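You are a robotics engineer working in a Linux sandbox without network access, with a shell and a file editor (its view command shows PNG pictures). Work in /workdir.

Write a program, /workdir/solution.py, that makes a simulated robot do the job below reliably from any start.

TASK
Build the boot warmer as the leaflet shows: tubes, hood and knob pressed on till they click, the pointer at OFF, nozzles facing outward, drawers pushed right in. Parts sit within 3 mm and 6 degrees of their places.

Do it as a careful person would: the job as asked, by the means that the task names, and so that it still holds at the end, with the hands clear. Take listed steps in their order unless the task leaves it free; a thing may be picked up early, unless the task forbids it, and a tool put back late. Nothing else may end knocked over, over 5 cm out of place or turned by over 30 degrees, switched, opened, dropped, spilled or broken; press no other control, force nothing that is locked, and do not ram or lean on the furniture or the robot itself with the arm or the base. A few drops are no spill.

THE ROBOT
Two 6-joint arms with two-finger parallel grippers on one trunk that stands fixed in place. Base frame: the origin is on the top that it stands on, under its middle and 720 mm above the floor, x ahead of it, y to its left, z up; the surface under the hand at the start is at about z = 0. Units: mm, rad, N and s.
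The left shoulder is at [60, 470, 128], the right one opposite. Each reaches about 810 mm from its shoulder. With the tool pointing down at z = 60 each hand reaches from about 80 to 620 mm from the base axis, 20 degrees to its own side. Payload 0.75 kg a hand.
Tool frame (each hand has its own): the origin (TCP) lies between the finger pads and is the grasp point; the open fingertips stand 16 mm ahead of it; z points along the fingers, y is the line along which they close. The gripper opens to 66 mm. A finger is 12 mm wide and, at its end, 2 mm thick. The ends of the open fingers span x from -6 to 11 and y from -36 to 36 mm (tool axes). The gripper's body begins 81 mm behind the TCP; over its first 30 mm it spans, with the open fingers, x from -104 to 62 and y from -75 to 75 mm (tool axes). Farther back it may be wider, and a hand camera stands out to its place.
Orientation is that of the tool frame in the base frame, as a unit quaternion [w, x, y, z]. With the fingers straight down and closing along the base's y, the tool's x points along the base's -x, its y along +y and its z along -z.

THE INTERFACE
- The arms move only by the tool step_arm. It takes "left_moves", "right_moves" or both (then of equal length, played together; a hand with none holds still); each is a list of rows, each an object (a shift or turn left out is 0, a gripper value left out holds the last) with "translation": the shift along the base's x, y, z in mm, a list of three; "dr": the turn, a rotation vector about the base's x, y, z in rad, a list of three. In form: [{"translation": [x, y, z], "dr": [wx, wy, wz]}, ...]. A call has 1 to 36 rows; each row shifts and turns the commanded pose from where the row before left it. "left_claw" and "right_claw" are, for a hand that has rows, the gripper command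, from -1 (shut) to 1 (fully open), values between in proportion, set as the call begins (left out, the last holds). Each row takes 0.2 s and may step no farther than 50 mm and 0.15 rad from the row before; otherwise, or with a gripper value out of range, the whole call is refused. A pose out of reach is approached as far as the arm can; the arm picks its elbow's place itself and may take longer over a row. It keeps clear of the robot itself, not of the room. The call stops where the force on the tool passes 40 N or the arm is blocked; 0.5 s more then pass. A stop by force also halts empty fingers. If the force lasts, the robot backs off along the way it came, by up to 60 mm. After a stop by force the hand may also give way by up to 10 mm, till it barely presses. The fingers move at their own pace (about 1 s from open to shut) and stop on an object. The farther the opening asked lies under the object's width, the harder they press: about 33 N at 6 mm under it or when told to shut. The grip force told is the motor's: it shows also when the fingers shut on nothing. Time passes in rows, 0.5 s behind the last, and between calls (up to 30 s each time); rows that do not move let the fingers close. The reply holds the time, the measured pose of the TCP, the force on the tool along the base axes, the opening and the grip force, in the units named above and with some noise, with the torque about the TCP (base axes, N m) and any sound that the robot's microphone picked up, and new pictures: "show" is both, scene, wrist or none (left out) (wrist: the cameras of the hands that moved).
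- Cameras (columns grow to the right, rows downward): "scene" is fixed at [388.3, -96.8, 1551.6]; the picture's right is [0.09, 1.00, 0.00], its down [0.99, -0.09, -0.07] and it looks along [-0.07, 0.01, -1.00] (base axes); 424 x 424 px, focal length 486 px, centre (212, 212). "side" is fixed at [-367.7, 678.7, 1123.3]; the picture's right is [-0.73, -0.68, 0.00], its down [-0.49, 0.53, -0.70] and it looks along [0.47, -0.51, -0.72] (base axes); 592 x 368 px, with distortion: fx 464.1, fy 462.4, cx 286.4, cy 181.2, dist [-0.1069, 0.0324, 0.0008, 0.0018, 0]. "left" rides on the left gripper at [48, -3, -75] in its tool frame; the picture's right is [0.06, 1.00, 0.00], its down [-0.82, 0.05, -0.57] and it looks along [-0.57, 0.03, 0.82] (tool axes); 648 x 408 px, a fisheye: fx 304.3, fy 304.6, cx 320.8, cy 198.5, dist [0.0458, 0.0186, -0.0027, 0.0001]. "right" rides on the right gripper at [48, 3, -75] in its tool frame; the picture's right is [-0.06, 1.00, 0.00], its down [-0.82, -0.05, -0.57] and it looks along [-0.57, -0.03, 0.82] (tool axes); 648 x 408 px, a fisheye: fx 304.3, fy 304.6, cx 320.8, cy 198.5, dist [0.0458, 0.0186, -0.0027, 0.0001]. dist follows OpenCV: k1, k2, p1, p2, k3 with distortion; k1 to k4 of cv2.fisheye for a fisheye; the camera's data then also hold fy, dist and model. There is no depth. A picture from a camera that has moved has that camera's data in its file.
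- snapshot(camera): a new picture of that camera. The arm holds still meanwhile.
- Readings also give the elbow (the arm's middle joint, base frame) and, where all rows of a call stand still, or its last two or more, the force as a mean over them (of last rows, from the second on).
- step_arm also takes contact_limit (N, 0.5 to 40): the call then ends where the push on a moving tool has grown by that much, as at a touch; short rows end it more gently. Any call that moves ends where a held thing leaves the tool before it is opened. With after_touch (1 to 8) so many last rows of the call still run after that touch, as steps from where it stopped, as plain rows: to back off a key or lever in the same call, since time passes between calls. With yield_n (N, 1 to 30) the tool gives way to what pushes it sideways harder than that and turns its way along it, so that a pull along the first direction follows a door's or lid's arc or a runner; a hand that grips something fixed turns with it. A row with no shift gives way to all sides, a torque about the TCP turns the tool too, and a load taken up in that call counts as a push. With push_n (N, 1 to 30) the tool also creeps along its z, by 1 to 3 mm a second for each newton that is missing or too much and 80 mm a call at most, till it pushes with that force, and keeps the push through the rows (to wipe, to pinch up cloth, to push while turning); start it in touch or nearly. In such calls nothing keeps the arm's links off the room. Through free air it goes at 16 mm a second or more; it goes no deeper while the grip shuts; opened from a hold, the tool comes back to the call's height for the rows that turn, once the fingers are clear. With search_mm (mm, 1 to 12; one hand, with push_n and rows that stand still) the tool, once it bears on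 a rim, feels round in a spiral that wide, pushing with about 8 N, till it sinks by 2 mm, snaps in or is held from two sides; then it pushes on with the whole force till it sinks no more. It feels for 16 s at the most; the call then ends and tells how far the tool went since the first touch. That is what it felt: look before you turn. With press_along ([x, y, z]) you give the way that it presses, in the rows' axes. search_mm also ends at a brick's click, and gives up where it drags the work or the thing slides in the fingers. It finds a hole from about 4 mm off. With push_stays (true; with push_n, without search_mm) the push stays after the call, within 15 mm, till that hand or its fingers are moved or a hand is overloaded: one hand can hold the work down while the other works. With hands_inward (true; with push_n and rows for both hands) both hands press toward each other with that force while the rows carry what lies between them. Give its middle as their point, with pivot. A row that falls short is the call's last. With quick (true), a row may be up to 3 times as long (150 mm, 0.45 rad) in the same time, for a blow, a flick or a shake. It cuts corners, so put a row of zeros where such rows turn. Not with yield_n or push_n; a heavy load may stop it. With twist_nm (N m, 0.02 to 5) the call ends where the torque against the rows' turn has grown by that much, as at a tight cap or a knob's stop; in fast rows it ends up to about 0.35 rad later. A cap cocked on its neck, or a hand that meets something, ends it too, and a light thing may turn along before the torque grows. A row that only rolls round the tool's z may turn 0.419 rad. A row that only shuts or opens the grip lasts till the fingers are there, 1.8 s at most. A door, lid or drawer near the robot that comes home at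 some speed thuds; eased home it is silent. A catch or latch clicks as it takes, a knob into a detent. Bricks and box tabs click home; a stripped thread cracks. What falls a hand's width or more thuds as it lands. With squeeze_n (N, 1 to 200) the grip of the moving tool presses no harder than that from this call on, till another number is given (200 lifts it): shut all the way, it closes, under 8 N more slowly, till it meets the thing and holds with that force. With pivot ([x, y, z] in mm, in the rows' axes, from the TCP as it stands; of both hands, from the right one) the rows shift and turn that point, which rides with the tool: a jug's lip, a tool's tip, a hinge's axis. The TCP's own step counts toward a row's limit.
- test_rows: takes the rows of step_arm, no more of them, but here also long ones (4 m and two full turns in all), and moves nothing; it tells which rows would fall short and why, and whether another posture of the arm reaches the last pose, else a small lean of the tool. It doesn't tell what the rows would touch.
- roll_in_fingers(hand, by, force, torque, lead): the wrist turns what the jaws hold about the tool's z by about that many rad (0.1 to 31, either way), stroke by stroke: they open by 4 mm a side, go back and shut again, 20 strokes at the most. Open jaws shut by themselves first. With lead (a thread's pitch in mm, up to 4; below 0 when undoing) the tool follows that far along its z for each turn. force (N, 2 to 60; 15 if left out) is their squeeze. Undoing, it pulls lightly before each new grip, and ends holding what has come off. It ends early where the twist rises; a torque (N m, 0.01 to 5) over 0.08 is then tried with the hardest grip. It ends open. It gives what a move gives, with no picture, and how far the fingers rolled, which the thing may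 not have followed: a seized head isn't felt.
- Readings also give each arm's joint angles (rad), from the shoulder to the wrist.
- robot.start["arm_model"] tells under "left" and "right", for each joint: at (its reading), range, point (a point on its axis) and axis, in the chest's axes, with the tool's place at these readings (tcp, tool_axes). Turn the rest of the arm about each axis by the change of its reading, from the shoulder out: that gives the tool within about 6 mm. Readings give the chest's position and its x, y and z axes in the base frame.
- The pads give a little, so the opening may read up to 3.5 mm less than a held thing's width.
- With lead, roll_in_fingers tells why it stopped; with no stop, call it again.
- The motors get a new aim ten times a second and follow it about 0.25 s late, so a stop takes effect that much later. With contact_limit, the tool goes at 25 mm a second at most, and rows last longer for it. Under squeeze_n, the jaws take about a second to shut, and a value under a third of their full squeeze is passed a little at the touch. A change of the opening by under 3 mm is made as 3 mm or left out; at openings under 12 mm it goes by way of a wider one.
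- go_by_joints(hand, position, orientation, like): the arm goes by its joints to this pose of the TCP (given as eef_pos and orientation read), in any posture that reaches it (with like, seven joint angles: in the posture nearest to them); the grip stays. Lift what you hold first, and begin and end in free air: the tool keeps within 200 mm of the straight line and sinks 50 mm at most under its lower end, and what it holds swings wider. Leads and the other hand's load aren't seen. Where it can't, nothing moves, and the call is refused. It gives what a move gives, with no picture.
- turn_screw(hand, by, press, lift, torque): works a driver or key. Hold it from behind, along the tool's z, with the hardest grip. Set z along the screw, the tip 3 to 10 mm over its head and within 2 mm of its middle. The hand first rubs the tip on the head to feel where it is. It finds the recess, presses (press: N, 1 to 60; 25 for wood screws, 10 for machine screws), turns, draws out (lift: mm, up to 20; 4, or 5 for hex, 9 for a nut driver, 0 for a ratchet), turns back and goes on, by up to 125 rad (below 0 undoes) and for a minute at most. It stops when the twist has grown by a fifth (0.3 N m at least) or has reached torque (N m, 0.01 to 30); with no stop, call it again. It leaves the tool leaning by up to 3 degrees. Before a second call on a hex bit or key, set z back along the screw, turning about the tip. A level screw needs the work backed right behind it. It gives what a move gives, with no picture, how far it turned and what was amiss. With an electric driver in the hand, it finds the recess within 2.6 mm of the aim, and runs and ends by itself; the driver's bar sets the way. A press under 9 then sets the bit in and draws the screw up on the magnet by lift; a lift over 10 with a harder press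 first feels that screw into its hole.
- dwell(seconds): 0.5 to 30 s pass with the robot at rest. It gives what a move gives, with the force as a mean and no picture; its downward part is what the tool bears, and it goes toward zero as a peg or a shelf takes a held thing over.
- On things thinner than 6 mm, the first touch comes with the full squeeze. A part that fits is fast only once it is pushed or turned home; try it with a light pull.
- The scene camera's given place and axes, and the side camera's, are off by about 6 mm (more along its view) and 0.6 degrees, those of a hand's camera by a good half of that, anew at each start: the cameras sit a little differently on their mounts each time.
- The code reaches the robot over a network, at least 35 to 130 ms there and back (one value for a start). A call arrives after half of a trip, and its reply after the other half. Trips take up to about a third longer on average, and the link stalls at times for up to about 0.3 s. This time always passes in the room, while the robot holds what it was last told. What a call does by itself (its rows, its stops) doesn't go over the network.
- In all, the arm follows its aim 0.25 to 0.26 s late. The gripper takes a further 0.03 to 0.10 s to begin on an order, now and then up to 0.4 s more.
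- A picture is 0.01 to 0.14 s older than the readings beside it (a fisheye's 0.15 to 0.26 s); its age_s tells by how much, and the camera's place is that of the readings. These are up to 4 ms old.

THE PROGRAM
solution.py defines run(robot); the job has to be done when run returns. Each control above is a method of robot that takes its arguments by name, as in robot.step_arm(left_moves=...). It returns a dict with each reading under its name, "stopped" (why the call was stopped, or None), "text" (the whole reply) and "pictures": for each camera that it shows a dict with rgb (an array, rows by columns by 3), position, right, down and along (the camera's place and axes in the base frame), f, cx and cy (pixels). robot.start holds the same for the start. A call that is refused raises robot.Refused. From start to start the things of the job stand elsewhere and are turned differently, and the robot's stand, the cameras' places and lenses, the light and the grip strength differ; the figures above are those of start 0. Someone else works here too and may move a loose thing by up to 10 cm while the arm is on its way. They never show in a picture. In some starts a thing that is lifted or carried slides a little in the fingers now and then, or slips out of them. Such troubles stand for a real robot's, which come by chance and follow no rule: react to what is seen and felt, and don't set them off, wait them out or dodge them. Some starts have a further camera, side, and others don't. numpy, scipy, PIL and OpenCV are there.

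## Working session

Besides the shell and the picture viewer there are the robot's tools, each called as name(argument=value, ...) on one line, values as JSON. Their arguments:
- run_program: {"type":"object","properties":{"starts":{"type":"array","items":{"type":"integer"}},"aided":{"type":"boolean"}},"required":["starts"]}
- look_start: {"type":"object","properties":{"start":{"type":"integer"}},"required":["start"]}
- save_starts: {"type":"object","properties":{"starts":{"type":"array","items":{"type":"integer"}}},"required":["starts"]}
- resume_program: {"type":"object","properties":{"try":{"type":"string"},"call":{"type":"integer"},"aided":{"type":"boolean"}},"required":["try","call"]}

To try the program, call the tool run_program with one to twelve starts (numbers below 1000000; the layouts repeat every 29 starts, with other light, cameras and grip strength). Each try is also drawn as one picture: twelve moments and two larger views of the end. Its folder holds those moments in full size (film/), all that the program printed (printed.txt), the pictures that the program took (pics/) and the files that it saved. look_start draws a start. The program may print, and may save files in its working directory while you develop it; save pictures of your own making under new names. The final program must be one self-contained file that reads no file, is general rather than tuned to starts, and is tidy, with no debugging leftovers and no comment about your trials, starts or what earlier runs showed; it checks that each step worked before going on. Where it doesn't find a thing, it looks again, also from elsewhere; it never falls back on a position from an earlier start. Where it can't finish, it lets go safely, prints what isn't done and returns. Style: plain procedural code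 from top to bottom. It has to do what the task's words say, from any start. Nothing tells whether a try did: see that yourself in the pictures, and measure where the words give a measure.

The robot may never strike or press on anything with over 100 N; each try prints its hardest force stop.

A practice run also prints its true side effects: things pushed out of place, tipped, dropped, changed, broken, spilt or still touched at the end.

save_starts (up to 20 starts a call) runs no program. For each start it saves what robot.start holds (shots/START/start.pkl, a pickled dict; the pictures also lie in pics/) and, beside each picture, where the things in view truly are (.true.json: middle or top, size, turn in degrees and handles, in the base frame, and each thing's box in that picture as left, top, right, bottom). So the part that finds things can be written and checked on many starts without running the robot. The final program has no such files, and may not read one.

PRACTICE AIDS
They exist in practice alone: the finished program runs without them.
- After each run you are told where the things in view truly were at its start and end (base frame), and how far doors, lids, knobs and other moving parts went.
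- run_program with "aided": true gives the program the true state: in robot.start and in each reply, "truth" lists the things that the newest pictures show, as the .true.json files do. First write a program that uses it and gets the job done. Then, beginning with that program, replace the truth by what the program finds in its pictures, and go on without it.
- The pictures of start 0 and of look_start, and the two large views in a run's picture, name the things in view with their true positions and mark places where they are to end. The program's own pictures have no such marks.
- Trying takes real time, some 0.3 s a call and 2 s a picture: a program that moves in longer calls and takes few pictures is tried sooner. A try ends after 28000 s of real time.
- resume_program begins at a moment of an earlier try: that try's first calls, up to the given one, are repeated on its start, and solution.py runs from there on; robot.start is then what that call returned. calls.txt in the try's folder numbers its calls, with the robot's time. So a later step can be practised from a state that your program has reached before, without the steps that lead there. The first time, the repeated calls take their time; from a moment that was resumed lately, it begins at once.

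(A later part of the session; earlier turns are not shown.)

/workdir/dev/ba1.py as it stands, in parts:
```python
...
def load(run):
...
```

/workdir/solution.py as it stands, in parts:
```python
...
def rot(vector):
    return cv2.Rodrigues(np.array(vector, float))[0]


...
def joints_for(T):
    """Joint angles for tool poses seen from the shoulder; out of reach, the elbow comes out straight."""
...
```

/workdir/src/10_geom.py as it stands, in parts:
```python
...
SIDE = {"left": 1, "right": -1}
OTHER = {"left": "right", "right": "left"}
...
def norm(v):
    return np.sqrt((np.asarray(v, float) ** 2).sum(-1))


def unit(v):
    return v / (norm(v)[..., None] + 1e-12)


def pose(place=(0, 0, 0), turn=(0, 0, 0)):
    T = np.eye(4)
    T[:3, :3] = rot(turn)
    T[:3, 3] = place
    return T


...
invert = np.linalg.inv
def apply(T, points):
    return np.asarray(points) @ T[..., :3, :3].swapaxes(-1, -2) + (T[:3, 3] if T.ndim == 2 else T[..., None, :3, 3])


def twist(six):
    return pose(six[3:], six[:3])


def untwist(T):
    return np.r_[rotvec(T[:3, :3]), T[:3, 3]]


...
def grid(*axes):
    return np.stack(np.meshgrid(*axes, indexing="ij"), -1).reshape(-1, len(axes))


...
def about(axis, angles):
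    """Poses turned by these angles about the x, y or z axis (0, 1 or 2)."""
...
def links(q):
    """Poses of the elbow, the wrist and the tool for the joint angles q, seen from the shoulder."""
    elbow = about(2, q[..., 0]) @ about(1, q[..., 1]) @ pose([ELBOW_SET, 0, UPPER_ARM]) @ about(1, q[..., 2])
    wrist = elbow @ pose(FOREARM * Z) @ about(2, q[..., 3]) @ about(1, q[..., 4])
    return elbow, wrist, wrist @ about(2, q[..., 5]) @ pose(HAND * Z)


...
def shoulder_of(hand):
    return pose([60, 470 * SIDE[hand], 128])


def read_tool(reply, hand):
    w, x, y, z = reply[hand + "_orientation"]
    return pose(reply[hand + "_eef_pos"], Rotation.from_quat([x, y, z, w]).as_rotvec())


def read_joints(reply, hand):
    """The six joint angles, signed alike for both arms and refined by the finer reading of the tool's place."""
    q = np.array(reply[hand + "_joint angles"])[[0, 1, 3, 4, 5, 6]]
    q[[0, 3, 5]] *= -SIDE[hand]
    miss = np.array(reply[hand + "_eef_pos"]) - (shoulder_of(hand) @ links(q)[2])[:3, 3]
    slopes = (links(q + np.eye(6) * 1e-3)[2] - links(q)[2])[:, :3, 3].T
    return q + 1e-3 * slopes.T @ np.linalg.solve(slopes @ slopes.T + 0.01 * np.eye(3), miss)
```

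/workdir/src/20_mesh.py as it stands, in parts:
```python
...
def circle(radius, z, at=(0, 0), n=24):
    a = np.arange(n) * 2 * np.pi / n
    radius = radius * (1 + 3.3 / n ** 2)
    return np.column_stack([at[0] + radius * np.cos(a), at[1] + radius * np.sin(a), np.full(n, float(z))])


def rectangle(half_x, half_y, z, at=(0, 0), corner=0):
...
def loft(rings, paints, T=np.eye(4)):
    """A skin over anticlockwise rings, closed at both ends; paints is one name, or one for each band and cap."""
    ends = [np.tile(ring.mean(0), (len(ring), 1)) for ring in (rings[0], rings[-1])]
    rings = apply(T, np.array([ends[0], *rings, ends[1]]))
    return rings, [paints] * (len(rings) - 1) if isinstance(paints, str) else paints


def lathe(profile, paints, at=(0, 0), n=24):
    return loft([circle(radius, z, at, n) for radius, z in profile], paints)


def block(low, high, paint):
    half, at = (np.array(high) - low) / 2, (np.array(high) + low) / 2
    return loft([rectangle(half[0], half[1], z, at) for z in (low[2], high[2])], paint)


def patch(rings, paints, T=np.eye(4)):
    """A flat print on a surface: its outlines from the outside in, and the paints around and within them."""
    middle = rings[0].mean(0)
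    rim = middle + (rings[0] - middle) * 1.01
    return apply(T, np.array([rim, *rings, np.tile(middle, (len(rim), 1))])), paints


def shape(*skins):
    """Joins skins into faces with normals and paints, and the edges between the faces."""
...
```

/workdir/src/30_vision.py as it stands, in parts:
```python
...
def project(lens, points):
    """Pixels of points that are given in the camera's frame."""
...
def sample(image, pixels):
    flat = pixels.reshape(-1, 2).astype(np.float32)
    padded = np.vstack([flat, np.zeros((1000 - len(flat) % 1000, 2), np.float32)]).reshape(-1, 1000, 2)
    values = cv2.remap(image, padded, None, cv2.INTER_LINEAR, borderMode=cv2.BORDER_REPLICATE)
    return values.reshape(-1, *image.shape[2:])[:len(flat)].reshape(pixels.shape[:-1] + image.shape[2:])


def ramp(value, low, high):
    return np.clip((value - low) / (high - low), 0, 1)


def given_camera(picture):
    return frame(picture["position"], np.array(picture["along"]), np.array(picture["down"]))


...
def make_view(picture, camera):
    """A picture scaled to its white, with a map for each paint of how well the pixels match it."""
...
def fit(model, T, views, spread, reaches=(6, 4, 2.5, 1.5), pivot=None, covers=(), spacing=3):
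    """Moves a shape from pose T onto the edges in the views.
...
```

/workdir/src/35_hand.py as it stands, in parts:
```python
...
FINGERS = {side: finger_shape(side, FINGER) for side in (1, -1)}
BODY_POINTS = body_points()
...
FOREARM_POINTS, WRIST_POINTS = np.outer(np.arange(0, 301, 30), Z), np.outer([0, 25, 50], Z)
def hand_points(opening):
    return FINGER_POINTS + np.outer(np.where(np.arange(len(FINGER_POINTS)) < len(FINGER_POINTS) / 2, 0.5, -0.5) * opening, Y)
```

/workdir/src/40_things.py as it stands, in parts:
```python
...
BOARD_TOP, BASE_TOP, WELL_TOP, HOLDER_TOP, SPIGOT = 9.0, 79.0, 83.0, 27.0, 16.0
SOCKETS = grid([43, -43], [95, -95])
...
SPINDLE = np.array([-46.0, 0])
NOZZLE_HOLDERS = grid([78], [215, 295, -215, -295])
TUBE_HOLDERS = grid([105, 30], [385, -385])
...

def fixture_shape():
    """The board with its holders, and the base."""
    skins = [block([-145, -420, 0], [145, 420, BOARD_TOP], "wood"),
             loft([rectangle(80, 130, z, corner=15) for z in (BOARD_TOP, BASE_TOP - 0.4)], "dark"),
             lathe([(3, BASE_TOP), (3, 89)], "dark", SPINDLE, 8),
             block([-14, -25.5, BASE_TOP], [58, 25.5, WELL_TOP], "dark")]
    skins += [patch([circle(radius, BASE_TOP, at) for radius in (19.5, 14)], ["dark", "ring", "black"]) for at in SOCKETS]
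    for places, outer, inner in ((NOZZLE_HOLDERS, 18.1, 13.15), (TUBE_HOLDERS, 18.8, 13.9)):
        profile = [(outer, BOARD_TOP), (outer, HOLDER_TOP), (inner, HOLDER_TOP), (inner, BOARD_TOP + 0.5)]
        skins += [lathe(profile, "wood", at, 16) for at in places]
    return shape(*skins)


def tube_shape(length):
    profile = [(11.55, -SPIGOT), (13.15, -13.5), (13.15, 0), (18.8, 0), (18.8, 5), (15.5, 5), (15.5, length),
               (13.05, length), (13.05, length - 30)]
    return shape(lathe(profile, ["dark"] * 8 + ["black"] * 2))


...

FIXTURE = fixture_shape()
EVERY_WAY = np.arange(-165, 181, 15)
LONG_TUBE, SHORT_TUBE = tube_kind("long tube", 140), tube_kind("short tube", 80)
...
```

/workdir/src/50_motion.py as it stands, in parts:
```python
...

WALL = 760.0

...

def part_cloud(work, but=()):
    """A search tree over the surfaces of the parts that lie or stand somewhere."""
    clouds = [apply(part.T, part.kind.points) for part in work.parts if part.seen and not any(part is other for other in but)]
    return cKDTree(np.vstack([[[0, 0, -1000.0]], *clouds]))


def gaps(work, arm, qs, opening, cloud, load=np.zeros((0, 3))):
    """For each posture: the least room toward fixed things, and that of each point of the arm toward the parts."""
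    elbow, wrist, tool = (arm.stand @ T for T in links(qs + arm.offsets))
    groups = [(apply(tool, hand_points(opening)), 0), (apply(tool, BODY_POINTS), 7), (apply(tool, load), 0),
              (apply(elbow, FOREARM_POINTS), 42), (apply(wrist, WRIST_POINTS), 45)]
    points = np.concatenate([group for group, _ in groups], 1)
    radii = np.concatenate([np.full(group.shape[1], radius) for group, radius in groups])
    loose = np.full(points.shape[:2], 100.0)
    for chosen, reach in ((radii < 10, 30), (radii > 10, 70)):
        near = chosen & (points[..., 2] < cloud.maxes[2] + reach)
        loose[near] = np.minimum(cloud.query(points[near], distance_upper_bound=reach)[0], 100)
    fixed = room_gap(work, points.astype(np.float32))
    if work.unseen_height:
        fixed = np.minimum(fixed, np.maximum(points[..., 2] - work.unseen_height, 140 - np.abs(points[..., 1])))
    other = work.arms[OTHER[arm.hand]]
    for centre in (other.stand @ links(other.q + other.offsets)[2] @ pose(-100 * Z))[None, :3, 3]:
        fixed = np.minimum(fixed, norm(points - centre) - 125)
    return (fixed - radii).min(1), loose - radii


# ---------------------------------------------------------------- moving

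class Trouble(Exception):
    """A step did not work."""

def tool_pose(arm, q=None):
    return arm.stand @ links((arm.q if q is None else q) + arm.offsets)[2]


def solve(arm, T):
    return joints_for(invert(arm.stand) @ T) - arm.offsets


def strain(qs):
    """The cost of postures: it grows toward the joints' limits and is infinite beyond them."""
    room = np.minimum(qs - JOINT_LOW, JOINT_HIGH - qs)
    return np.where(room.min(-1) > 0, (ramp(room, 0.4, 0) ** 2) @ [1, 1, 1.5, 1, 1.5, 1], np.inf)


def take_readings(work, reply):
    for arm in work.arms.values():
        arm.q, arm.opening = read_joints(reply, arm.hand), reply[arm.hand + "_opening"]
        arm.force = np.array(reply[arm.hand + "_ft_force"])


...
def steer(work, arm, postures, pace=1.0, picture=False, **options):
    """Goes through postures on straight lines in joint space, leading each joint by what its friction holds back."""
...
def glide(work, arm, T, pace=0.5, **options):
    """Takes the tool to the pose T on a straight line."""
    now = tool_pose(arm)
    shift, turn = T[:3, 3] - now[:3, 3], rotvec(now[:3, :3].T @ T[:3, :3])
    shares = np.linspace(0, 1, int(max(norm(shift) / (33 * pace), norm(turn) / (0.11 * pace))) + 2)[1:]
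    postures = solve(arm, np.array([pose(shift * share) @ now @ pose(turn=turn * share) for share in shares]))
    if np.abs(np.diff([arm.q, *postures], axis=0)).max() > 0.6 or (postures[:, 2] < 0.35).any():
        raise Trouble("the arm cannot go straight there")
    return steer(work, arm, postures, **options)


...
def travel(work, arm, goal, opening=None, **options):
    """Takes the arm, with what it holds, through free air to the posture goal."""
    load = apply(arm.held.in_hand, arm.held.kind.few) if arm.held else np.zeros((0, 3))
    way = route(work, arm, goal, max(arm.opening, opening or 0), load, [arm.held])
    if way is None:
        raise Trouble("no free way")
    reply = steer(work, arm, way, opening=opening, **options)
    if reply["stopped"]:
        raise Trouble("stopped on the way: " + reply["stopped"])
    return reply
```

View /workdir/tmp/a.png

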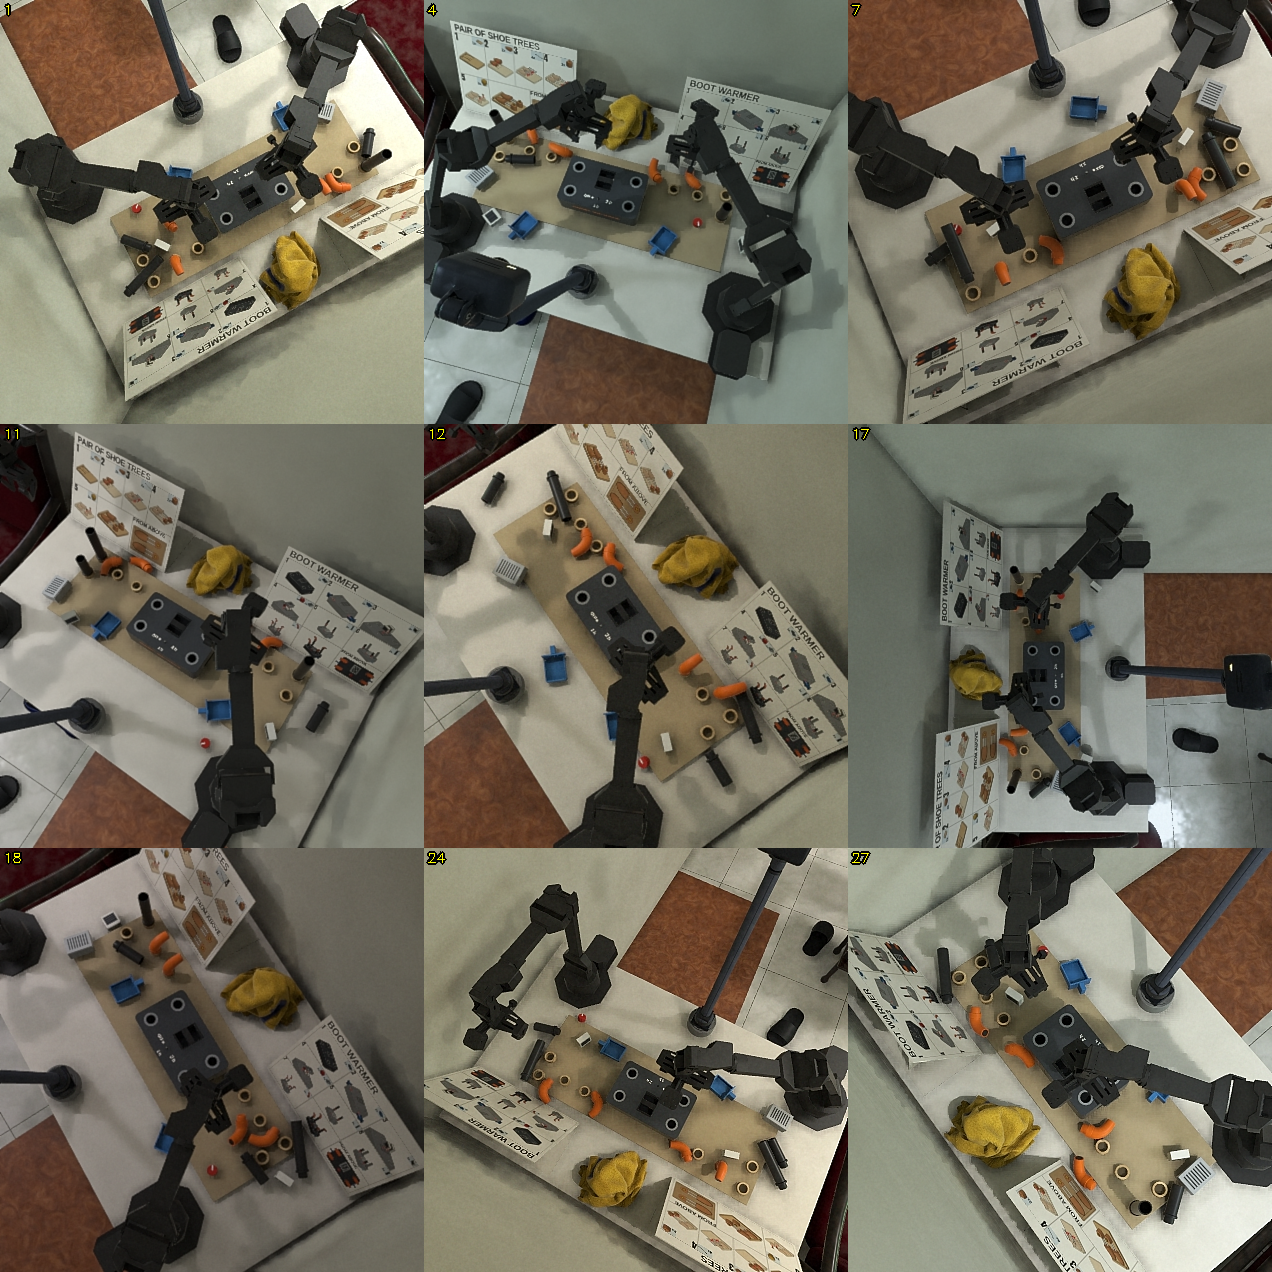

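```bash
cd /workdir; python3 - <<'E'
import re
p='src/40_things.py'; s=open(p).read()
a=s.index('def fixture_shape():'); b=s.index('def tube_shape')
s=s[:a]+'''def board_skins():
    skins = [block([-145, -420, 0], [145, 420, BOARD_TOP], "wood")]
    for places, outer, inner in ((NOZZLE_HOLDERS, 18.1, 13.15), (TUBE_HOLDERS, 18.8, 13.9)):
        profile = [(outer, BOARD_TOP), (outer, HOLDER_TOP), (inner, HOLDER_TOP), (inner, BOARD_TOP + 0.5)]
        skins += [lathe(profile, "wood", at, 16) for at in places]
    return skins


def base_skins():
    return [loft([rectangle(80, 130, z, corner=15) for z in (BOARD_TOP, BASE_TOP - 0.4)], "dark"),
            lathe([(3, BASE_TOP), (3, 89)], "dark", SPINDLE, 8), block([-14, -25.5, BASE_TOP], [58, 25.5, WELL_TOP], "dark"),
            *[patch([circle(radius, BASE_TOP, at) for radius in (19.5, 14)], ["dark", "ring", "black"]) for at in SOCKETS]]


'''+s[b:]
s=s.replace("FIXTURE = fixture_shape()\n","BOARD, BASE, FIXTURE = shape(*board_skins()), shape(*base_skins()), shape(*board_skins(), *base_skins())\n")
open(p,'w').write(s)

p='src/50_motion.py'; s=open(p).read()
a=s.index('WALL = 760.0'); b=s.index('def part_cloud')
s=s[:a]+'''BENCH_END, LEAFLET_FOOT = 615.0, 175.0


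def prism_gap(out, above):
    return np.hypot(np.maximum(out, 0), np.maximum(above, 0)) + np.minimum(np.maximum(out, above), 0)


def support_gap(work, points):
    """How far points lie from the table, the board with its holders, and the base."""
    x, y, z = np.moveaxis(apply(invert(work.board).astype(points.dtype), points), -1, 0)
    gaps = [z, prism_gap(np.maximum(np.abs(x) - 145, np.abs(y) - 420), z - BOARD_TOP),
            prism_gap(np.hypot(x - 78, np.abs(np.abs(y) - 255) - 40) - 18.1, z - HOLDER_TOP),
            prism_gap(np.hypot(np.abs(x - 67.5) - 37.5, np.abs(y) - 385) - 18.8, z - HOLDER_TOP)]
    x, y, z = np.moveaxis(apply(invert(work.base).astype(points.dtype), points), -1, 0)
    gaps += [prism_gap(np.hypot(np.maximum(np.abs(x) - 65, 0), np.maximum(np.abs(y) - 115, 0)) - 15, z - BASE_TOP),
             prism_gap(np.maximum(np.abs(x - 22) - 36, np.abs(y) - 25.5), z - WELL_TOP),
             prism_gap(np.hypot(x - SPINDLE[0], y) - 3, z - 90)]
    return np.minimum.reduce(gaps)


def room_gap(work, points):
    """How far points lie from the leaflets, the cloth between them, the wall, and the robot's mast and feet."""
    x, y, z = np.moveaxis(points, -1, 0)
    gaps = [np.maximum(0.81 * (LEAFLET_FOOT - x) + 0.59 * z, z - 280), prism_gap(np.maximum(190 - x, np.abs(y) - 100), z - 50),
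            y + BENCH_END, np.hypot(x - work.mast[0], y - work.mast[1]) - 60]
    for arm in work.arms.values():
        out = np.hypot(x - arm.stand[0, 3], y - arm.stand[1, 3])
        gaps += [prism_gap(out - 108, z - 20), prism_gap(out - 72, z - 170)]
    return np.minimum.reduce(gaps)


'''+s[b:]
a=s.index('    fixed = room_gap(work, points.astype'); b=s.index('    return (fixed - radii).min(1)')
s=s[:a]+'''    points = points.astype(np.float32)
    other = apply(tool_pose(work.arms[OTHER[arm.hand]]), -100 * Z)
    fixed = np.minimum.reduce([support_gap(work, points), room_gap(work, points), norm(points - other) - 125,
                               points[..., 2] - work.unseen_height]) - radii
    as_read = apply(links(qs)[2], np.vstack([groups[0][0], groups[1][0]]))
    guarded = prism_gap(np.hypot(as_read[..., 0], as_read[..., 1]) - 113, as_read[..., 2] + 43)
    return np.minimum(fixed.min(1), guarded.min(1)), loose - radii
'''+s[s.index('\n\n# ---------------------------------------------------------------- moving'):]
s=s.replace('''    groups = [(apply(tool, hand_points(opening)), 0), (apply(tool, BODY_POINTS), 7), (apply(tool, load), 0),
              (apply(elbow, FOREARM_POINTS), 42), (apply(wrist, WRIST_POINTS), 45)]
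    points = np.concatenate([group for group, _ in groups], 1)
    radii = np.concatenate([np.full(group.shape[1], radius) for group, radius in groups])
''','''    groups = [(hand_points(opening), tool, 0), (BODY_POINTS, tool, 7), (load, tool, 0),
              (FOREARM_POINTS, elbow, 42), (WRIST_POINTS, wrist, 45)]
    points = np.concatenate([apply(T, group) for group, T, _ in groups], 1)
    radii = np.concatenate([np.full(len(group), radius) for group, _, radius in groups])
''')
open(p,'w').write(s)
E
cat > src/60_calibrate.py <<'E'


# ---------------------------------------------------------------- looking

REST = np.array([0.3, -0.6, 1.6, 0, 1.7, 0])


def park(work, arm):
    """Folds the arm up over its own foot, out of the other's way."""
    rest = REST * [-SIDE[arm.hand], 1, 1, 1, 1, 1]
    if np.abs(arm.q - rest)[:3].max() > 0.15:
        travel(work, arm, np.r_[rest[:5], np.clip(arm.q[5], -1.5, 1.5)])


def pose_view(arm, view):
    """Works out from the joints' readings where the camera and the fingers were when the picture was taken."""
    view.tool = tool_pose(arm, view.q)
    view.camera = view.tool @ arm.mount
    view.covers = [(FINGERS[side], view.tool @ pose(side * view.opening / 2 * Y)) for side in (1, -1)]
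    return view


def look(arm, reply):
    view = make_view(reply["pictures"][arm.hand], None)
    view.q, view.opening = arm.q, arm.opening
    view.free = np.ones(view.colour.shape[:2], np.uint8)
    for side in (1, -1):
        corners = project(view.lens, apply(invert(arm.mount) @ pose(side * arm.opening / 2 * Y), FINGERS[side].quads))
        for quad in corners:
            cv2.fillConvexPoly(view.free, np.round(quad).astype(np.int32), 0)
    view.free = cv2.erode(view.free, np.ones((41, 41)))
    return pose_view(arm, view)


def viewpoints(work, arm, spots, count, distances):
    """Postures from which the hand's camera sees the spots from many sides, in the order in which to visit them."""
    dice, n = work.dice, 2500
    tilts = about(2, dice.uniform(-np.pi, np.pi, n)) @ about(1, np.pi - dice.uniform(0, 0.95, n))
    cameras = tilts @ about(2, dice.uniform(-np.pi, np.pi, n)) @ about(0, -0.2)
    cameras[:, :3, 3] = spots[dice.integers(len(spots), size=n)] - tilts[:, :3, 2] * dice.uniform(*distances, (n, 1))
    tools = cameras @ invert(arm.mount)
    qs = solve(arm, tools)
    qs = qs[(strain(qs) < 0.4) & (tools[:, 2, 2] < -0.45) & (tools[:, 2, 3] > work.unseen_height + 30)][:250]
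    fixed, loose = gaps(work, arm, qs, arm.opening, part_cloud(work))
    qs = qs[np.minimum(fixed, loose.min(1)) > 25]
    cameras = tool_pose(arm, qs) @ arm.mount
    lines = spots - cameras[:, None, :3, 3]
    column, row = np.moveaxis(project(arm.lens, lines @ cameras[:, :3, :3]) - [arm.lens["cx"], arm.lens["cy"]], -1, 0)
    seen = (np.abs(column) < 270) & (row > -170) & (row < np.where(np.abs(column) < 70, 100, 20))
    worth = seen * ramp(norm(lines), 1.5 * distances[1], 0.8 * distances[1])
    lines, chosen, fresh = unit(lines), [], np.ones(len(qs))
    for _ in range(min(count, len(qs))):
        best = (worth.sum(1) * (0.4 + fresh) * (fresh > 0)).argmax()
        worth *= 1 - seen[best] * (0.45 + 0.5 * ramp(norm(lines - lines[best]), 0.7, 0.15))
        fresh = np.minimum(fresh, norm(qs - qs[best]) / 2)
        chosen.append(qs[best])
    ordered = [arm.q]
    while chosen:
        ordered.append(chosen.pop(norm(np.array(chosen) - ordered[-1]).argmin()))
    return ordered[1:]


def tour(work, arm, spots, count, distances=(250, 380)):
    """Takes pictures of the spots from up to count places, and yields them one by one."""
    park(work, work.arms[OTHER[arm.hand]])
    for q in viewpoints(work, arm, spots, count, distances):
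        try:
            yield look(arm, travel(work, arm, q, picture=True))
        except NoWay:
            continue


# ---------------------------------------------------------------- finding the board and calibrating the arms

def landmarks():
    """Pairs of points on the base and the board; the first of each pair looks bluer and brighter than the second."""
    def rim(half_x, half_y, z, n):
        corners = rectangle(half_x, half_y, z)
        return np.concatenate([np.linspace(a, b, n + 2)[1:-1] for a, b in zip(corners, np.roll(corners, 1, 0))])

    pairs = [[circle(radius, BASE_TOP, at, 8) for radius in (16.7, other)] for at in SOCKETS for other in (9, 24)]
    pairs += [[rim(80 + side, 130 + side, BASE_TOP, 6) for side in (width, -width)] for width in (4, 11)]
    pairs += [[rim(145 + side, 420 + side, BOARD_TOP, 8) for side in (width, -width)] for width in (5, 14)]
    return np.concatenate(pairs, 1)


def match_landmarks(view, pivot, turns, shifts):
    """Tries the board turned about pivot and shifted along its axes; gives the pose that matches best, and how well."""
    image = np.log(cv2.GaussianBlur(view.colour[..., 2], (0, 0), 1.2) + 0.05)
    points, best = apply(invert(pivot), landmarks().reshape(-1, 3)).astype(np.float32), np.eye(4)
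    for scale in (1, 0.35, 0.15):
        axes = [np.arange(-reach, reach + 1e-6, step) * scale for reach, step in (*turns, *shifts)]
        tries = grid(*[axis if scale == 1 else axis[np.sort(np.argsort(np.abs(axis))[:7])] for axis in axes])
        moves = about(0, tries[:, 0]) @ about(1, tries[:, 1]) @ about(2, tries[:, 2])
        moves[:, :3, 3] = tries[:, 3:]
        moves, scores = best @ moves, []
        for some in np.array_split((invert(view.camera) @ pivot @ moves).astype(np.float32), len(moves) // 500 + 1):
            bright, dim = np.split(sample(image, project(view.lens, apply(some, points))), 2, 1)
            scores.append(np.clip(bright - dim, -0.15, 0.4).mean(1))
        best = moves[np.concatenate(scores).argmax()]
    return pivot @ best @ invert(pivot), np.concatenate(scores).max()


def find_board(robot):
    """The board's pose in the robot's frame, roughly, from the fixed camera."""
    for _ in range(3):
        picture = robot.snapshot(camera="scene")["pictures"]["scene"]
        view = make_view(picture, invert(pose(350 * X)) @ given_camera(picture))
        T, match = match_landmarks(view, np.eye(4), [(0, 1), (0, 1), (0.45, 0.03)], [(200, 8), (240, 8), (0, 1)])
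        if match > 0.1:
            return pose(350 * X) @ T
    raise Trouble("the work board is not to be seen")


def sight_fixture(view, roughly):
    """Measures from the board and the base where the camera was; roughly tells that it is known only to some degrees."""
    T = np.eye(4)
    if roughly:
        T = match_landmarks(view, view.camera, [(0.21, 0.015), (0.21, 0.015), (0.16, 0.04)], [(0, 1), (0, 1), (30, 15)])[0]
    found = fit(FIXTURE, T, [view], [0.03] * 3 + [20] * 3, (8, 6, 4, 2.5, 1.5), pivot=view.camera, spacing=5)
    doubt = 9 * invert(found.firmness + 1e-6 * np.eye(6)) + np.diag(np.square([0.002] * 3 + [0.5] * 3))
    return Record(q=view.q, camera=invert(found.T) @ view.camera, met=found.met, weight=np.linalg.cholesky(invert(doubt)).T)


def adjust(arm, sightings):
    """Finds the joints' offsets, the camera's seat and the arm's stand that explain the sightings best."""
    spread = np.r_[[0.02] * 3, [0.06] * 3, [0.007] * 3, [3] * 3, 0.01, 0.01, 0.025, 25, 25, 10]
    qs = np.array([sighting.q for sighting in sightings])

    def misses(x):
        x = x * spread
        arm.offsets, arm.mount, arm.stand = x[:6], arm.given_mount @ twist(x[6:12]), arm.given_stand @ twist(x[12:])
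        cameras = invert(tool_pose(arm, qs) @ arm.mount)
        return np.array([s.weight @ untwist(camera @ s.camera) for s, camera in zip(sightings, cameras)])

    x, trust = np.zeros(18), np.ones(len(sightings))
    for scale in (100, 30, 10, 5, 4, 3, 3):
        miss = misses(x)
        slopes = np.array([((misses(x + 0.01 * d) - miss) * trust[:, None]).ravel() for d in np.eye(18)]) * 100
        x -= np.linalg.solve(slopes @ slopes.T + np.eye(18), slopes @ (miss * trust[:, None]).ravel() + x)
        trust = 1 / np.sqrt(1 + (norm(misses(x)) / scale) ** 2)
    return norm(misses(x))


def bench_spots(work, low, high):
    """Points of a grid on the free part of the bench."""
    spots = grid(np.arange(low[0], high[0], 30), np.arange(low[1], high[1], 30), [20.0])
    return spots[(room_gap(work, spots) > 0) & (np.abs(spots[:, 1]) < BENCH_END) & (support_gap(work, spots) > -10)]


def calibrate(work, arm):
    """Looks at the base and then all over the arm's half of the bench; returns the pictures."""
    sightings, views = [], []
    for attempt in range(3):
        for view in tour(work, arm, grid([-60, 0, 60], [-110, 0, 110], [BASE_TOP]), 6, (230, 330)):
            sighting = sight_fixture(view, True)
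            views.append(view)
            if sighting.met > 0.3:
                sightings.append(sighting)
                misses = adjust(arm, sightings)
        if len(sightings) >= 4 and (misses < 6).sum() >= 4:
            break
    else:
        raise Trouble(f"the {arm.hand} arm could not be calibrated")
    ends = sorted([-20 * SIDE[arm.hand], BENCH_END * SIDE[arm.hand]])
    for view in tour(work, arm, bench_spots(work, [-330, ends[0]], [LEAFLET_FOOT, ends[1]]), 10):
        sighting = sight_fixture(view, False)
        views.append(view)
        if sighting.met > 0.3:
            sightings.append(sighting)
            adjust(arm, sightings)
    return [pose_view(arm, view) for view in views]


def set_up(robot):
    """Parks the arms, finds the board and returns the record of all that is known about the work."""
    work = Record(robot=robot, arms={}, parts=[], board=np.eye(4), base=np.eye(4), unseen_height=175, dice=np.random.default_rng(0))
    for hand in SIDE:
        picture = robot.start["pictures"][hand]
        mount = invert(read_tool(robot.start, hand)) @ given_camera(picture)
        work.arms[hand] = Record(hand=hand, offsets=np.zeros(6), mount=mount, given_mount=mount, lead=np.zeros(6), held=None,
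                                 lens=make_view(picture, None).lens)
    take_readings(work, robot.start)
    for arm in work.arms.values():
        rest = REST * [-SIDE[arm.hand], 1, 1, 1, 1, 1]
        if steer(work, arm, [np.r_[arm.q[0], rest[1:]], rest], opening=66)["stopped"]:
            raise Trouble(f"the {arm.hand} arm is blocked")
    to_board = invert(find_board(robot))
    work.mast = to_board[:3, 3]
    for arm in work.arms.values():
        arm.stand = arm.given_stand = to_board @ shoulder_of(arm.hand)
    return work
E
python3 - <<'E'
p='/workdir/src/50_motion.py'; s=open(p).read()
s=s.replace('''def tool_pose(arm, q=None):''','''class NoWay(Trouble):
    """The arm has no free way to where it should go, and has not moved."""


def tool_pose(arm, q=None):''').replace('raise Trouble("no free way")','raise NoWay("no free way")').replace('raise Trouble("the arm cannot go straight there")','raise NoWay("the arm cannot go straight there")')
open(p,'w').write(s)
E
cat > tmp/b1.py <<'E'
exec(open('dev/lib.py').read())
import json
for s in range(29):
    st=pickle.load(open(f'shots/{s}/start.pkl','rb')); p=st['pictures']['scene']; t0=time.time()
    B=[t['centre'] for t in pickle.load(open('tmp/T.pkl','rb'))[s]+json.load(open(f'shots/{s}/pics/000_scene.true.json'))['things'] if 'base' in t['name']][0]
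    view=make_view(p,invert(pose(350*X))@given_camera(p))
    T,m=match_landmarks(view,np.eye(4),[(0,1),(0,1),(0.45,0.03)],[(200,8),(240,8),(0,1)])
    print(s,'%.2f'%m,(T[:2,3]+[350,0]-B[:2]).round(),'%.1f'%(untwist(T)[2]*57),'%.1fs'%(time.time()-t0),end=' | ')
E
python3 tmp/b1.py
```

```text
0 0.23 [ 9. -1.] -1.7 0.8s | 1 0.22 [ 6. 14.] 0.5 0.8s | 2 0.27 [13.  7.] -0.0 0.8s | 3 0.25 [1. 2.] 0.3 0.8s | 4 0.23 [-12.  12.] 0.9 0.8s | 5 0.27 [-24.   1.] -0.0 0.8s | 6 0.24 [ 1. -1.] -0.0 0.8s | 7 0.25 [-11.  18.] -0.0 0.9s | 8 0.25 [ -5. -17.] -0.0 0.8s | Traceback (most recent call last):
  File "/workdir/tmp/b1.py", line 5, in <module>
    B=[t['centre'] for t in pickle.load(open('tmp/T.pkl','rb'))[s]+json.load(open(f'shots/{s}/pics/000_scene.true.json'))['things'] if 'base' in t['name']][0]
      ~~~~~~~~~~~~~~~~~~~~~~~~~~~~~~~~~~~~~~~~~~~~~~~~~~~~~~~~~~~~~~~~~~~~~~~~~~~~~~~~~~~~~~~~~~~~~~~~~~~~~~~~~~~~~~~~~~~~~~~~~~~~~~~~~~~~~~~~~~~~~~~~~~~~~^^^
IndexError: list index out of range
```

```bash
cd /workdir; cat > tmp/b1.py <<'E'
exec(open('dev/lib.py').read())
import json
for cam in ('scene','side'):
  for s in range(29):
    st=pickle.load(open(f'shots/{s}/start.pkl','rb')); t0=time.time()
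    if cam not in st['pictures']: continue
    p=st['pictures'][cam]
    B=[345,25] if s in(1,6,14,15,25) else [295,25] if s in (4,17,21,27) else [345,-75] if s in (11,18) else [345,-25]
    view=make_view(p,invert(pose(350*X))@given_camera(p))
    T,m=match_landmarks(view,np.eye(4),[(0,1),(0,1),(0.45,0.03)],[(200,8),(240,8),(0,1)])
    print(s,'%.2f'%m,(T[:2,3]+[350,0]-B[:2]).round(),'%.1f'%(untwist(T)[2]*57),end=' | ')
  print()
# offline calibration from the earlier logs
for run in ('005_start6','005_start24'):
  Lg=pickle.load(open(f'runs/{run}/log.pkl','rb')); s=int(run.split('start')[1]); st=pickle.load(open(f'shots/{s}/start.pkl','rb'))
  B=[345,25,0] if s==6 else [345,-25,0]
  for h in SIDE:
    mount=invert(read_tool(st,h))@given_camera(st['pictures'][h])
    arm=Record(hand=h,offsets=np.zeros(6),mount=mount,given_mount=mount); arm.stand=arm.given_stand=pose(-np.array(B)+[15,-20,0])@shoulder_of(h)
    S=[]; t0=time.time()
    for t,r in [x for x in Lg if x[0]==h][:9]:
        arm.q=read_joints(r,h); arm.opening=r[h+'_opening']; v=look(arm,r); g=sight_fixture(v,True)
        e=untwist(invert(v.camera)@g.camera); print('%.2f %.1f %.0f'%(g.met,norm(e[:3])*57,norm(e[3:])),end=' | ')
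        if g.met>.3: S.append(g); m=adjust(arm,S)
    print('\n',run,h,m,arm.offsets*57,'%.1fs'%(time.time()-t0))
E
python3 tmp/b1.py
```

```text
0 0.23 [ 9. -1.] -1.7 | 1 0.22 [ 6. 14.] 0.5 | 2 0.27 [13.  7.] -0.0 | 3 0.25 [1. 2.] 0.3 | 4 0.23 [-12.  12.] 0.9 | 5 0.27 [-24.   1.] -0.0 | 6 0.24 [ 1. -1.] -0.0 | 7 0.25 [-11.  18.] -0.0 | 8 0.25 [ -5. -17.] -0.0 | 9 0.26 [ 8. -4.] -0.3 | 10 0.24 [-11.   3.] 0.9 | 11 0.22 [ 1. 15.] 0.5 | 12 0.24 [ -8. -10.] -1.4 | 13 0.24 [-10. -13.] -1.1 | 14 0.26 [7. 3.] -0.6 | 15 0.23 [ 8. 11.] 0.5 | 16 0.23 [-4.  5.] 0.3 | 17 0.23 [ -2. -11.] -0.1 | 18 0.27 [-21.  -3.] -0.0 | 19 0.24 [-12.   9.] 1.1 | 20 0.24 [ 7. -2.] 0.3 | 21 0.23 [-5.  4.] -0.3 | 22 0.26 [31.  5.] -0.0 | 23 0.27 [-4.  7.] 0.3 | 24 0.23 [7. 1.] -0.3 | 25 0.25 [-7.  2.] 0.4 | 26 0.27 [5. 9.] -0.0 | 27 0.24 [  8. -20.] 0.9 | 28 0.21 [-6. 12.] -0.1 | 
0 0.19 [-1.  7.] 0.3 | 1 0.17 [-0.  5.] -0.0 | 2 0.20 [-2. -4.] -0.6 | 3 0.13 [-14.   9.] -0.9 | 4 0.13 [ 3. -5.] -0.0 | 5 0.13 [-9. 11.] -0.3 | 6 0.11 [  14. -265.] 1.1 | 7 0.24 [-4. -5.] 0.3 | 8 0.21 [2. 3.] -0.3 | 9 0.22 [10. -6.] 0.6 | 10 0.27 [-1. -2.] 0.3 | 11 0.19 [ 10. -11.] 0.3 | 12 0.20 [12. -7.] 0.6 | 13 0.20 [-8.  5.] -0.6 | 14 0.16 [-6.  7.] -0.3 | 15 0.21 [ 6. -5.] -0.3 | 16 0.12 [-5. 20.] -0.9 | 17 0.17 [  0. -10.] -0.2 | 18 0.09 [-5.  5.] -0.5 | 19 0.16 [-1.  2.] 0.5 | 20 0.17 [ 7. -2.] 0.8 | 21 0.08 [-6.  9.] -1.1 | 22 0.21 [-0. -0.] -0.0 | 23 0.10 [ -2. -77.] 22.6 | 24 0.16 [ 7. -1.] -0.6 | 25 0.21 [-1. -2.] -0.7 | 26 0.17 [-8. -0.] 0.3 | 27 0.23 [-5.  1.] -0.0 | 28 0.19 [ -1. -12.] -0.0 | 
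0.65 5.7 24 | 0.65 0.6 12 | 0.79 0.4 1 | 0.80 0.3 1 | 0.77 0.1 1 | 0.77 0.3 1 | 0.83 0.2 2 | 0.07 11.0 38 | 0.84 0.2 0 | 
 005_start6 left [0.51 0.8  0.91 0.94 0.67 1.06 1.54 0.94] [ 0.45 -0.4  -0.03 -4.56 -2.44 -0.82] 5.9s
0.20 12.4 24 | 0.77 3.6 31 | 0.69 0.4 4 | 0.73 0.2 1 | 0.77 0.3 1 | 0.77 0.3 1 | 0.74 0.1 1 | 0.72 0.2 1 | 0.78 0.2 1 | 
 005_start6 right [0.64 1.09 0.36 0.96 1.22 0.61 0.48 0.9 ] [-0.03  0.48 -0.52  0.47 -1.63  3.  ] 6.1s
0.70 3.8 24 | 0.75 1.1 1 | 0.78 0.1 1 | 0.83 0.2 0 | 0.78 0.1 1 | 0.77 0.2 1 | 0.72 0.5 2 | 0.79 0.2 1 | 0.79 0.1 1 | 
 005_start24 left [0.89 0.51 0.67 0.51 0.63 1.02 2.7  0.79 0.88] [ 0.35  0.38 -0.55 -3.02 -0.82 -0.7 ] 6.0s
0.70 2.6 26 | 0.66 1.5 5 | 0.74 0.3 1 | 0.59 0.5 2 | 0.81 0.2 3 | 0.73 0.1 1 | 0.74 0.5 2 | 0.69 0.1 1 | 0.66 0.2 1 | 
 005_start24 right [1.14 0.84 1.78 1.94 0.73 0.51 1.22 0.67 0.71] [-0.22 -0.14  0.01  1.79 -1.68 -0.32] 6.7s
```

```bash
cd /workdir; df -h . | tail -1; python3 - <<'E'
p='/workdir/src/60_calibrate.py'; s=open(p).read()
s=s.replace('''    """The board's pose in the robot's frame, roughly, from the fixed camera."""
    for _ in range(3):
        picture = robot.snapshot(camera="scene")["pictures"]["scene"]
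''','''    """The board's pose in the robot's frame, roughly, from the fixed cameras."""
    for camera in ("scene", "side" if "side" in robot.start["pictures"] else "scene", "scene"):
        picture = robot.snapshot(camera=camera)["pictures"][camera]
''').replace("if match > 0.1:","if match > 0.14:").replace("sighting.met > 0.3","sighting.met > 0.4")
s=s.replace("            sighting = sight_fixture(view, True)\n","            sighting = max(sight_fixture(view, True), sight_fixture(view, False), key=lambda sighting: sighting.met)\n")
open(p,'w').write(s)
E
cat > dev/logged.py <<'E'


import pickle,time,traceback
np.set_printoptions(precision=1,suppress=True,linewidth=200)
OUT=[]
def say(*a):
    OUT.append(' '.join(map(str,a))); open('out.txt','a').write(OUT[-1]+'\n')
class Logged:
    def __init__(s,robot): s.robot=robot; s.start=robot.start; s.Refused=robot.Refused; s.log=[]; s.n=0; s.last=robot.start
    def __getattr__(s,name):
        def f(**k):
            r=getattr(s.robot,name)(**k); s.n+=1; r2=dict(r)
            if 'time' in r: s.last=r
            r2['pictures']={c:dict(p,rgb=cv2.imencode('.png',p['rgb'])[1]) for c,p in r.get('pictures',{}).items()}
            s.log.append((name,k,r2))
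            extra=[l for l in r['text'].split('\n') if not l.startswith(('left','right','time','chest','stop','hardest','scene','pictures')) and l.strip()]
            if extra or r['stopped']: say('   #%d'%s.n,r['stopped'],str(extra)[:200])
            return r
        return f
E
cat > dev/e7.py <<'E'
def run(robot):
    robot=Logged(robot); res={}
    try:
        work=set_up(robot)
        for arm in work.arms.values():
            views=calibrate(work,arm); res[arm.hand]=[(v.q,v.opening) for v in views]
            say(arm.hand,len(views),'t',robot.last['time'],arm.offsets*57,arm.stand[:3,3],untwist(invert(arm.given_stand)@arm.stand)*[57,57,57,1,1,1])
        park(work,arm); robot.snapshot(camera='scene')
        res['arms']=work.arms; res['mast']=work.mast
    except Exception: say(traceback.format_exc())
    pickle.dump((res,robot.log),open('log.pkl','wb'))
E
cat > dev/build.sh <<'E'
cd /workdir; cat src/*.py dev/logged.py "$@" > solution.py; python3 -m py_compile solution.py
E
sh dev/build.sh dev/e7.py
cat > tmp/mock3.py <<'E'
import sys,pickle,os,time; sys.path.insert(0,'/workdir')
import solution as S, numpy as np
os.chdir('/workdir/tmp')
class R:
    Refused=None
    def __init__(s,st):
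        s.start=pickle.load(open(f'/workdir/shots/{st}/start.pkl','rb')); s.r=dict(s.start); s.T={h:S.read_tool(s.r,h) for h in S.SIDE}
    def snapshot(s,camera): return s.start
    def step_arm(s,**k):
        s.r=dict(s.r)
        for h in S.SIDE:
            for row in k.get(h+'_moves',[]):
                T=s.T[h]; T[:3,3]+=row.get('translation',[0,0,0]); T[:3,:3]=S.rot(row.get('dr',[0,0,0]))@T[:3,:3]; s.r['time']+=.2
            q=S.joints_for(S.invert(S.shoulder_of(h))@s.T[h]).copy(); q[[0,3,5]]*=-S.SIDE[h]
            s.r[h+'_joint angles']=list(np.insert(q,2,0)); s.r[h+'_eef_pos']=list(s.T[h][:3,3])
        return s.r
r=R(int(sys.argv[1])); w=S.set_up(r); print(r.r['time'],r.r['left_eef_pos'])
for arm in w.arms.values():
    for spots,n,d in ((S.grid([-60,0,60],[-110,0,110],[79.]),6,(230,330)),(S.bench_spots(w,[-330,min(-20*S.SIDE[arm.hand],615*S.SIDE[arm.hand])],[175,max(-20*S.SIDE[arm.hand],615*S.SIDE[arm.hand])]),10,(250,380))):
        t0=time.time()
        for v in S.tour(w,arm,spots,n,d): print(v.camera[:3,3],v.camera[:3,2],v.q,'%.0f'%r.r['time'])
        print(len(spots),time.time()-t0)
E
python3 tmp/mock3.py 0 | head -40
```

```text
/dev/vda        252G  2.5G   79G   3% /
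5.200000000000002 [np.float64(265.7049189021751), np.float64(406.87024320018224), np.float64(391.30991176659245)]
[-215.4  262.6  274.6] [ 0.6 -0.6 -0.5] [-1.3 -0.4  2.   0.3  1.2 -0.3] 7
[-104.1   79.7  320.9] [ 0.5 -0.2 -0.8] [-1.   0.2  1.3 -0.3  1.2 -1.2] 11
[-102.7  -60.9  353. ] [ 0.2  0.  -1. ] [-1.2  0.5  0.9 -0.1  1.2 -2.6] 13
[145.  262.8 331.2] [-0.6 -0.3 -0.7] [-0.3  0.3  1.3 -0.8  1.5 -2.8] 16
[ 16.1 252.8 284.8] [ 0.1 -0.9 -0.5] [-0.7 -0.   1.6 -0.3  1.   1.2] 24
[ 68.3  64.3 297.3] [-0.4 -0.6 -0.7] [-0.9  0.5  0.8 -0.2  1.3  1.8] 26
9 0.5279726982116699
[149.6 314.9 316.6] [-0.1  0.  -1. ] [-0.6  0.5  0.9  0.6  1.8  1.6] 29
[ 33.3 288.6 303.9] [-0.2 -0.1 -1. ] [-0.8 -0.   1.7  0.4  1.3  1.9] 30
[-50.5 507.8 298.1] [ 0.1 -0.6 -0.8] [-0.1 -0.3  1.9 -0.1  1.6  1.4] 33
[-178.4  539.7  341.1] [ 0.3  0.4 -0.9] [ 0.6 -0.5  2.  -0.1  1.8 -0.4] 38
[ 35.4 571.1 305.3] [-0.2 -0.2 -1. ] [ 0.5 -0.2  1.9 -0.6  1.4 -2. ] 41
[ 33.  310.3 295.5] [-0.4  0.4 -0.8] [-0.4 -0.   1.6 -0.1  1.6 -2.5] 44
[-111.7   31.7  308.4] [ 0.1  0.6 -0.8] [-1.1  0.4  1.  -0.1  1.8 -2.3] 46
[-236.2  272.6  300.7] [ 0.6 -0.  -0.8] [-1.2 -0.3  1.9  0.1  1.6 -0.9] 49
[-319.8  231.2  305.8] [-0.1 -0.1 -1. ] [-2.  -0.2  1.9  0.4  1.7  1.1] 54
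[-147.7    9.6  335.3] [-0.1  0.2 -1. ] [-1.3  0.2  1.3  0.2  1.3  2.8] 58
316 0.8538620471954346
[ -63.8 -244.   281. ] [ 0.2  0.8 -0.5] [ 0.5 -0.1  1.8  0.7  1.4 -0.5] 65
[ -94.8 -103.   308.1] [ 0.3  0.4 -0.8] [ 1.4  0.1  1.7 -1.   1.2 -0.9] 70
[ 65.8 -68.3 325.3] [-0.4  0.2 -0.9] [ 0.9  0.4  1.   0.   1.4 -2.2] 72
[-187.   -25.   308.3] [ 0.8  0.  -0.6] [ 1.3  0.1  1.4 -0.2  1.3  1.6] 78
[-100.4   75.2  320.8] [ 0.4 -0.1 -0.9] [ 1.2  0.3  1.3 -0.2  0.9  2.7] 81
[ 186.5 -310.2  288.6] [-0.6  0.5 -0.7] [0.  0.3 1.5 0.9 1.4 2.5] 85
9 0.580857515335083
[-250.5  -80.4  308.3] [ 0.2 -0.4 -0.9] [1.3 0.  1.6 0.3 1.7 1.9] 89
[-230.5 -292.6  332.7] [ 0.1  0.2 -1. ] [ 0.9 -0.4  2.   0.3  1.9  0.4] 91
[-305.2 -282.2  320.2] [ 0.4  0.4 -0.8] [ 2.1 -0.3  2.1 -0.7  1.9 -0.2] 95
[-415.9  -82.8  331.2] [ 0.5 -0.2 -0.9] [ 2.2  0.   1.6 -0.8  1.7 -2.2] 99
[ -41.2 -254.5  321.5] [-0.3  0.  -1. ] [ 0.9 -0.3  1.9 -0.3  1.4 -2.1] 103
[-186.9 -541.9  332.6] [-0.1  0.2 -1. ] [ 0.1 -0.9  2.3 -0.5  1.9 -1.7] 106
[  92.2 -399.6  303.1] [ 0.  -0.1 -1. ] [ 0.4  0.2  1.5 -0.6  1.8 -1.1] 109
[ 58.9 -35.1 311.1] [ 0.1 -0.2 -1. ] [ 1.1  0.6  0.9 -0.8  1.6 -1.9] 112
[ 159.9 -229.2  315.1] [-0.6  0.3 -0.8] [ 0.5  0.3  1.1  0.2  1.6 -2.5] 114
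[-174.3 -417.2  336.1] [ 0.3 -0.1 -1. ] [-0.9 -0.9  2.3  0.7  1.9  1. ] 125
295 0.9486773014068604
```

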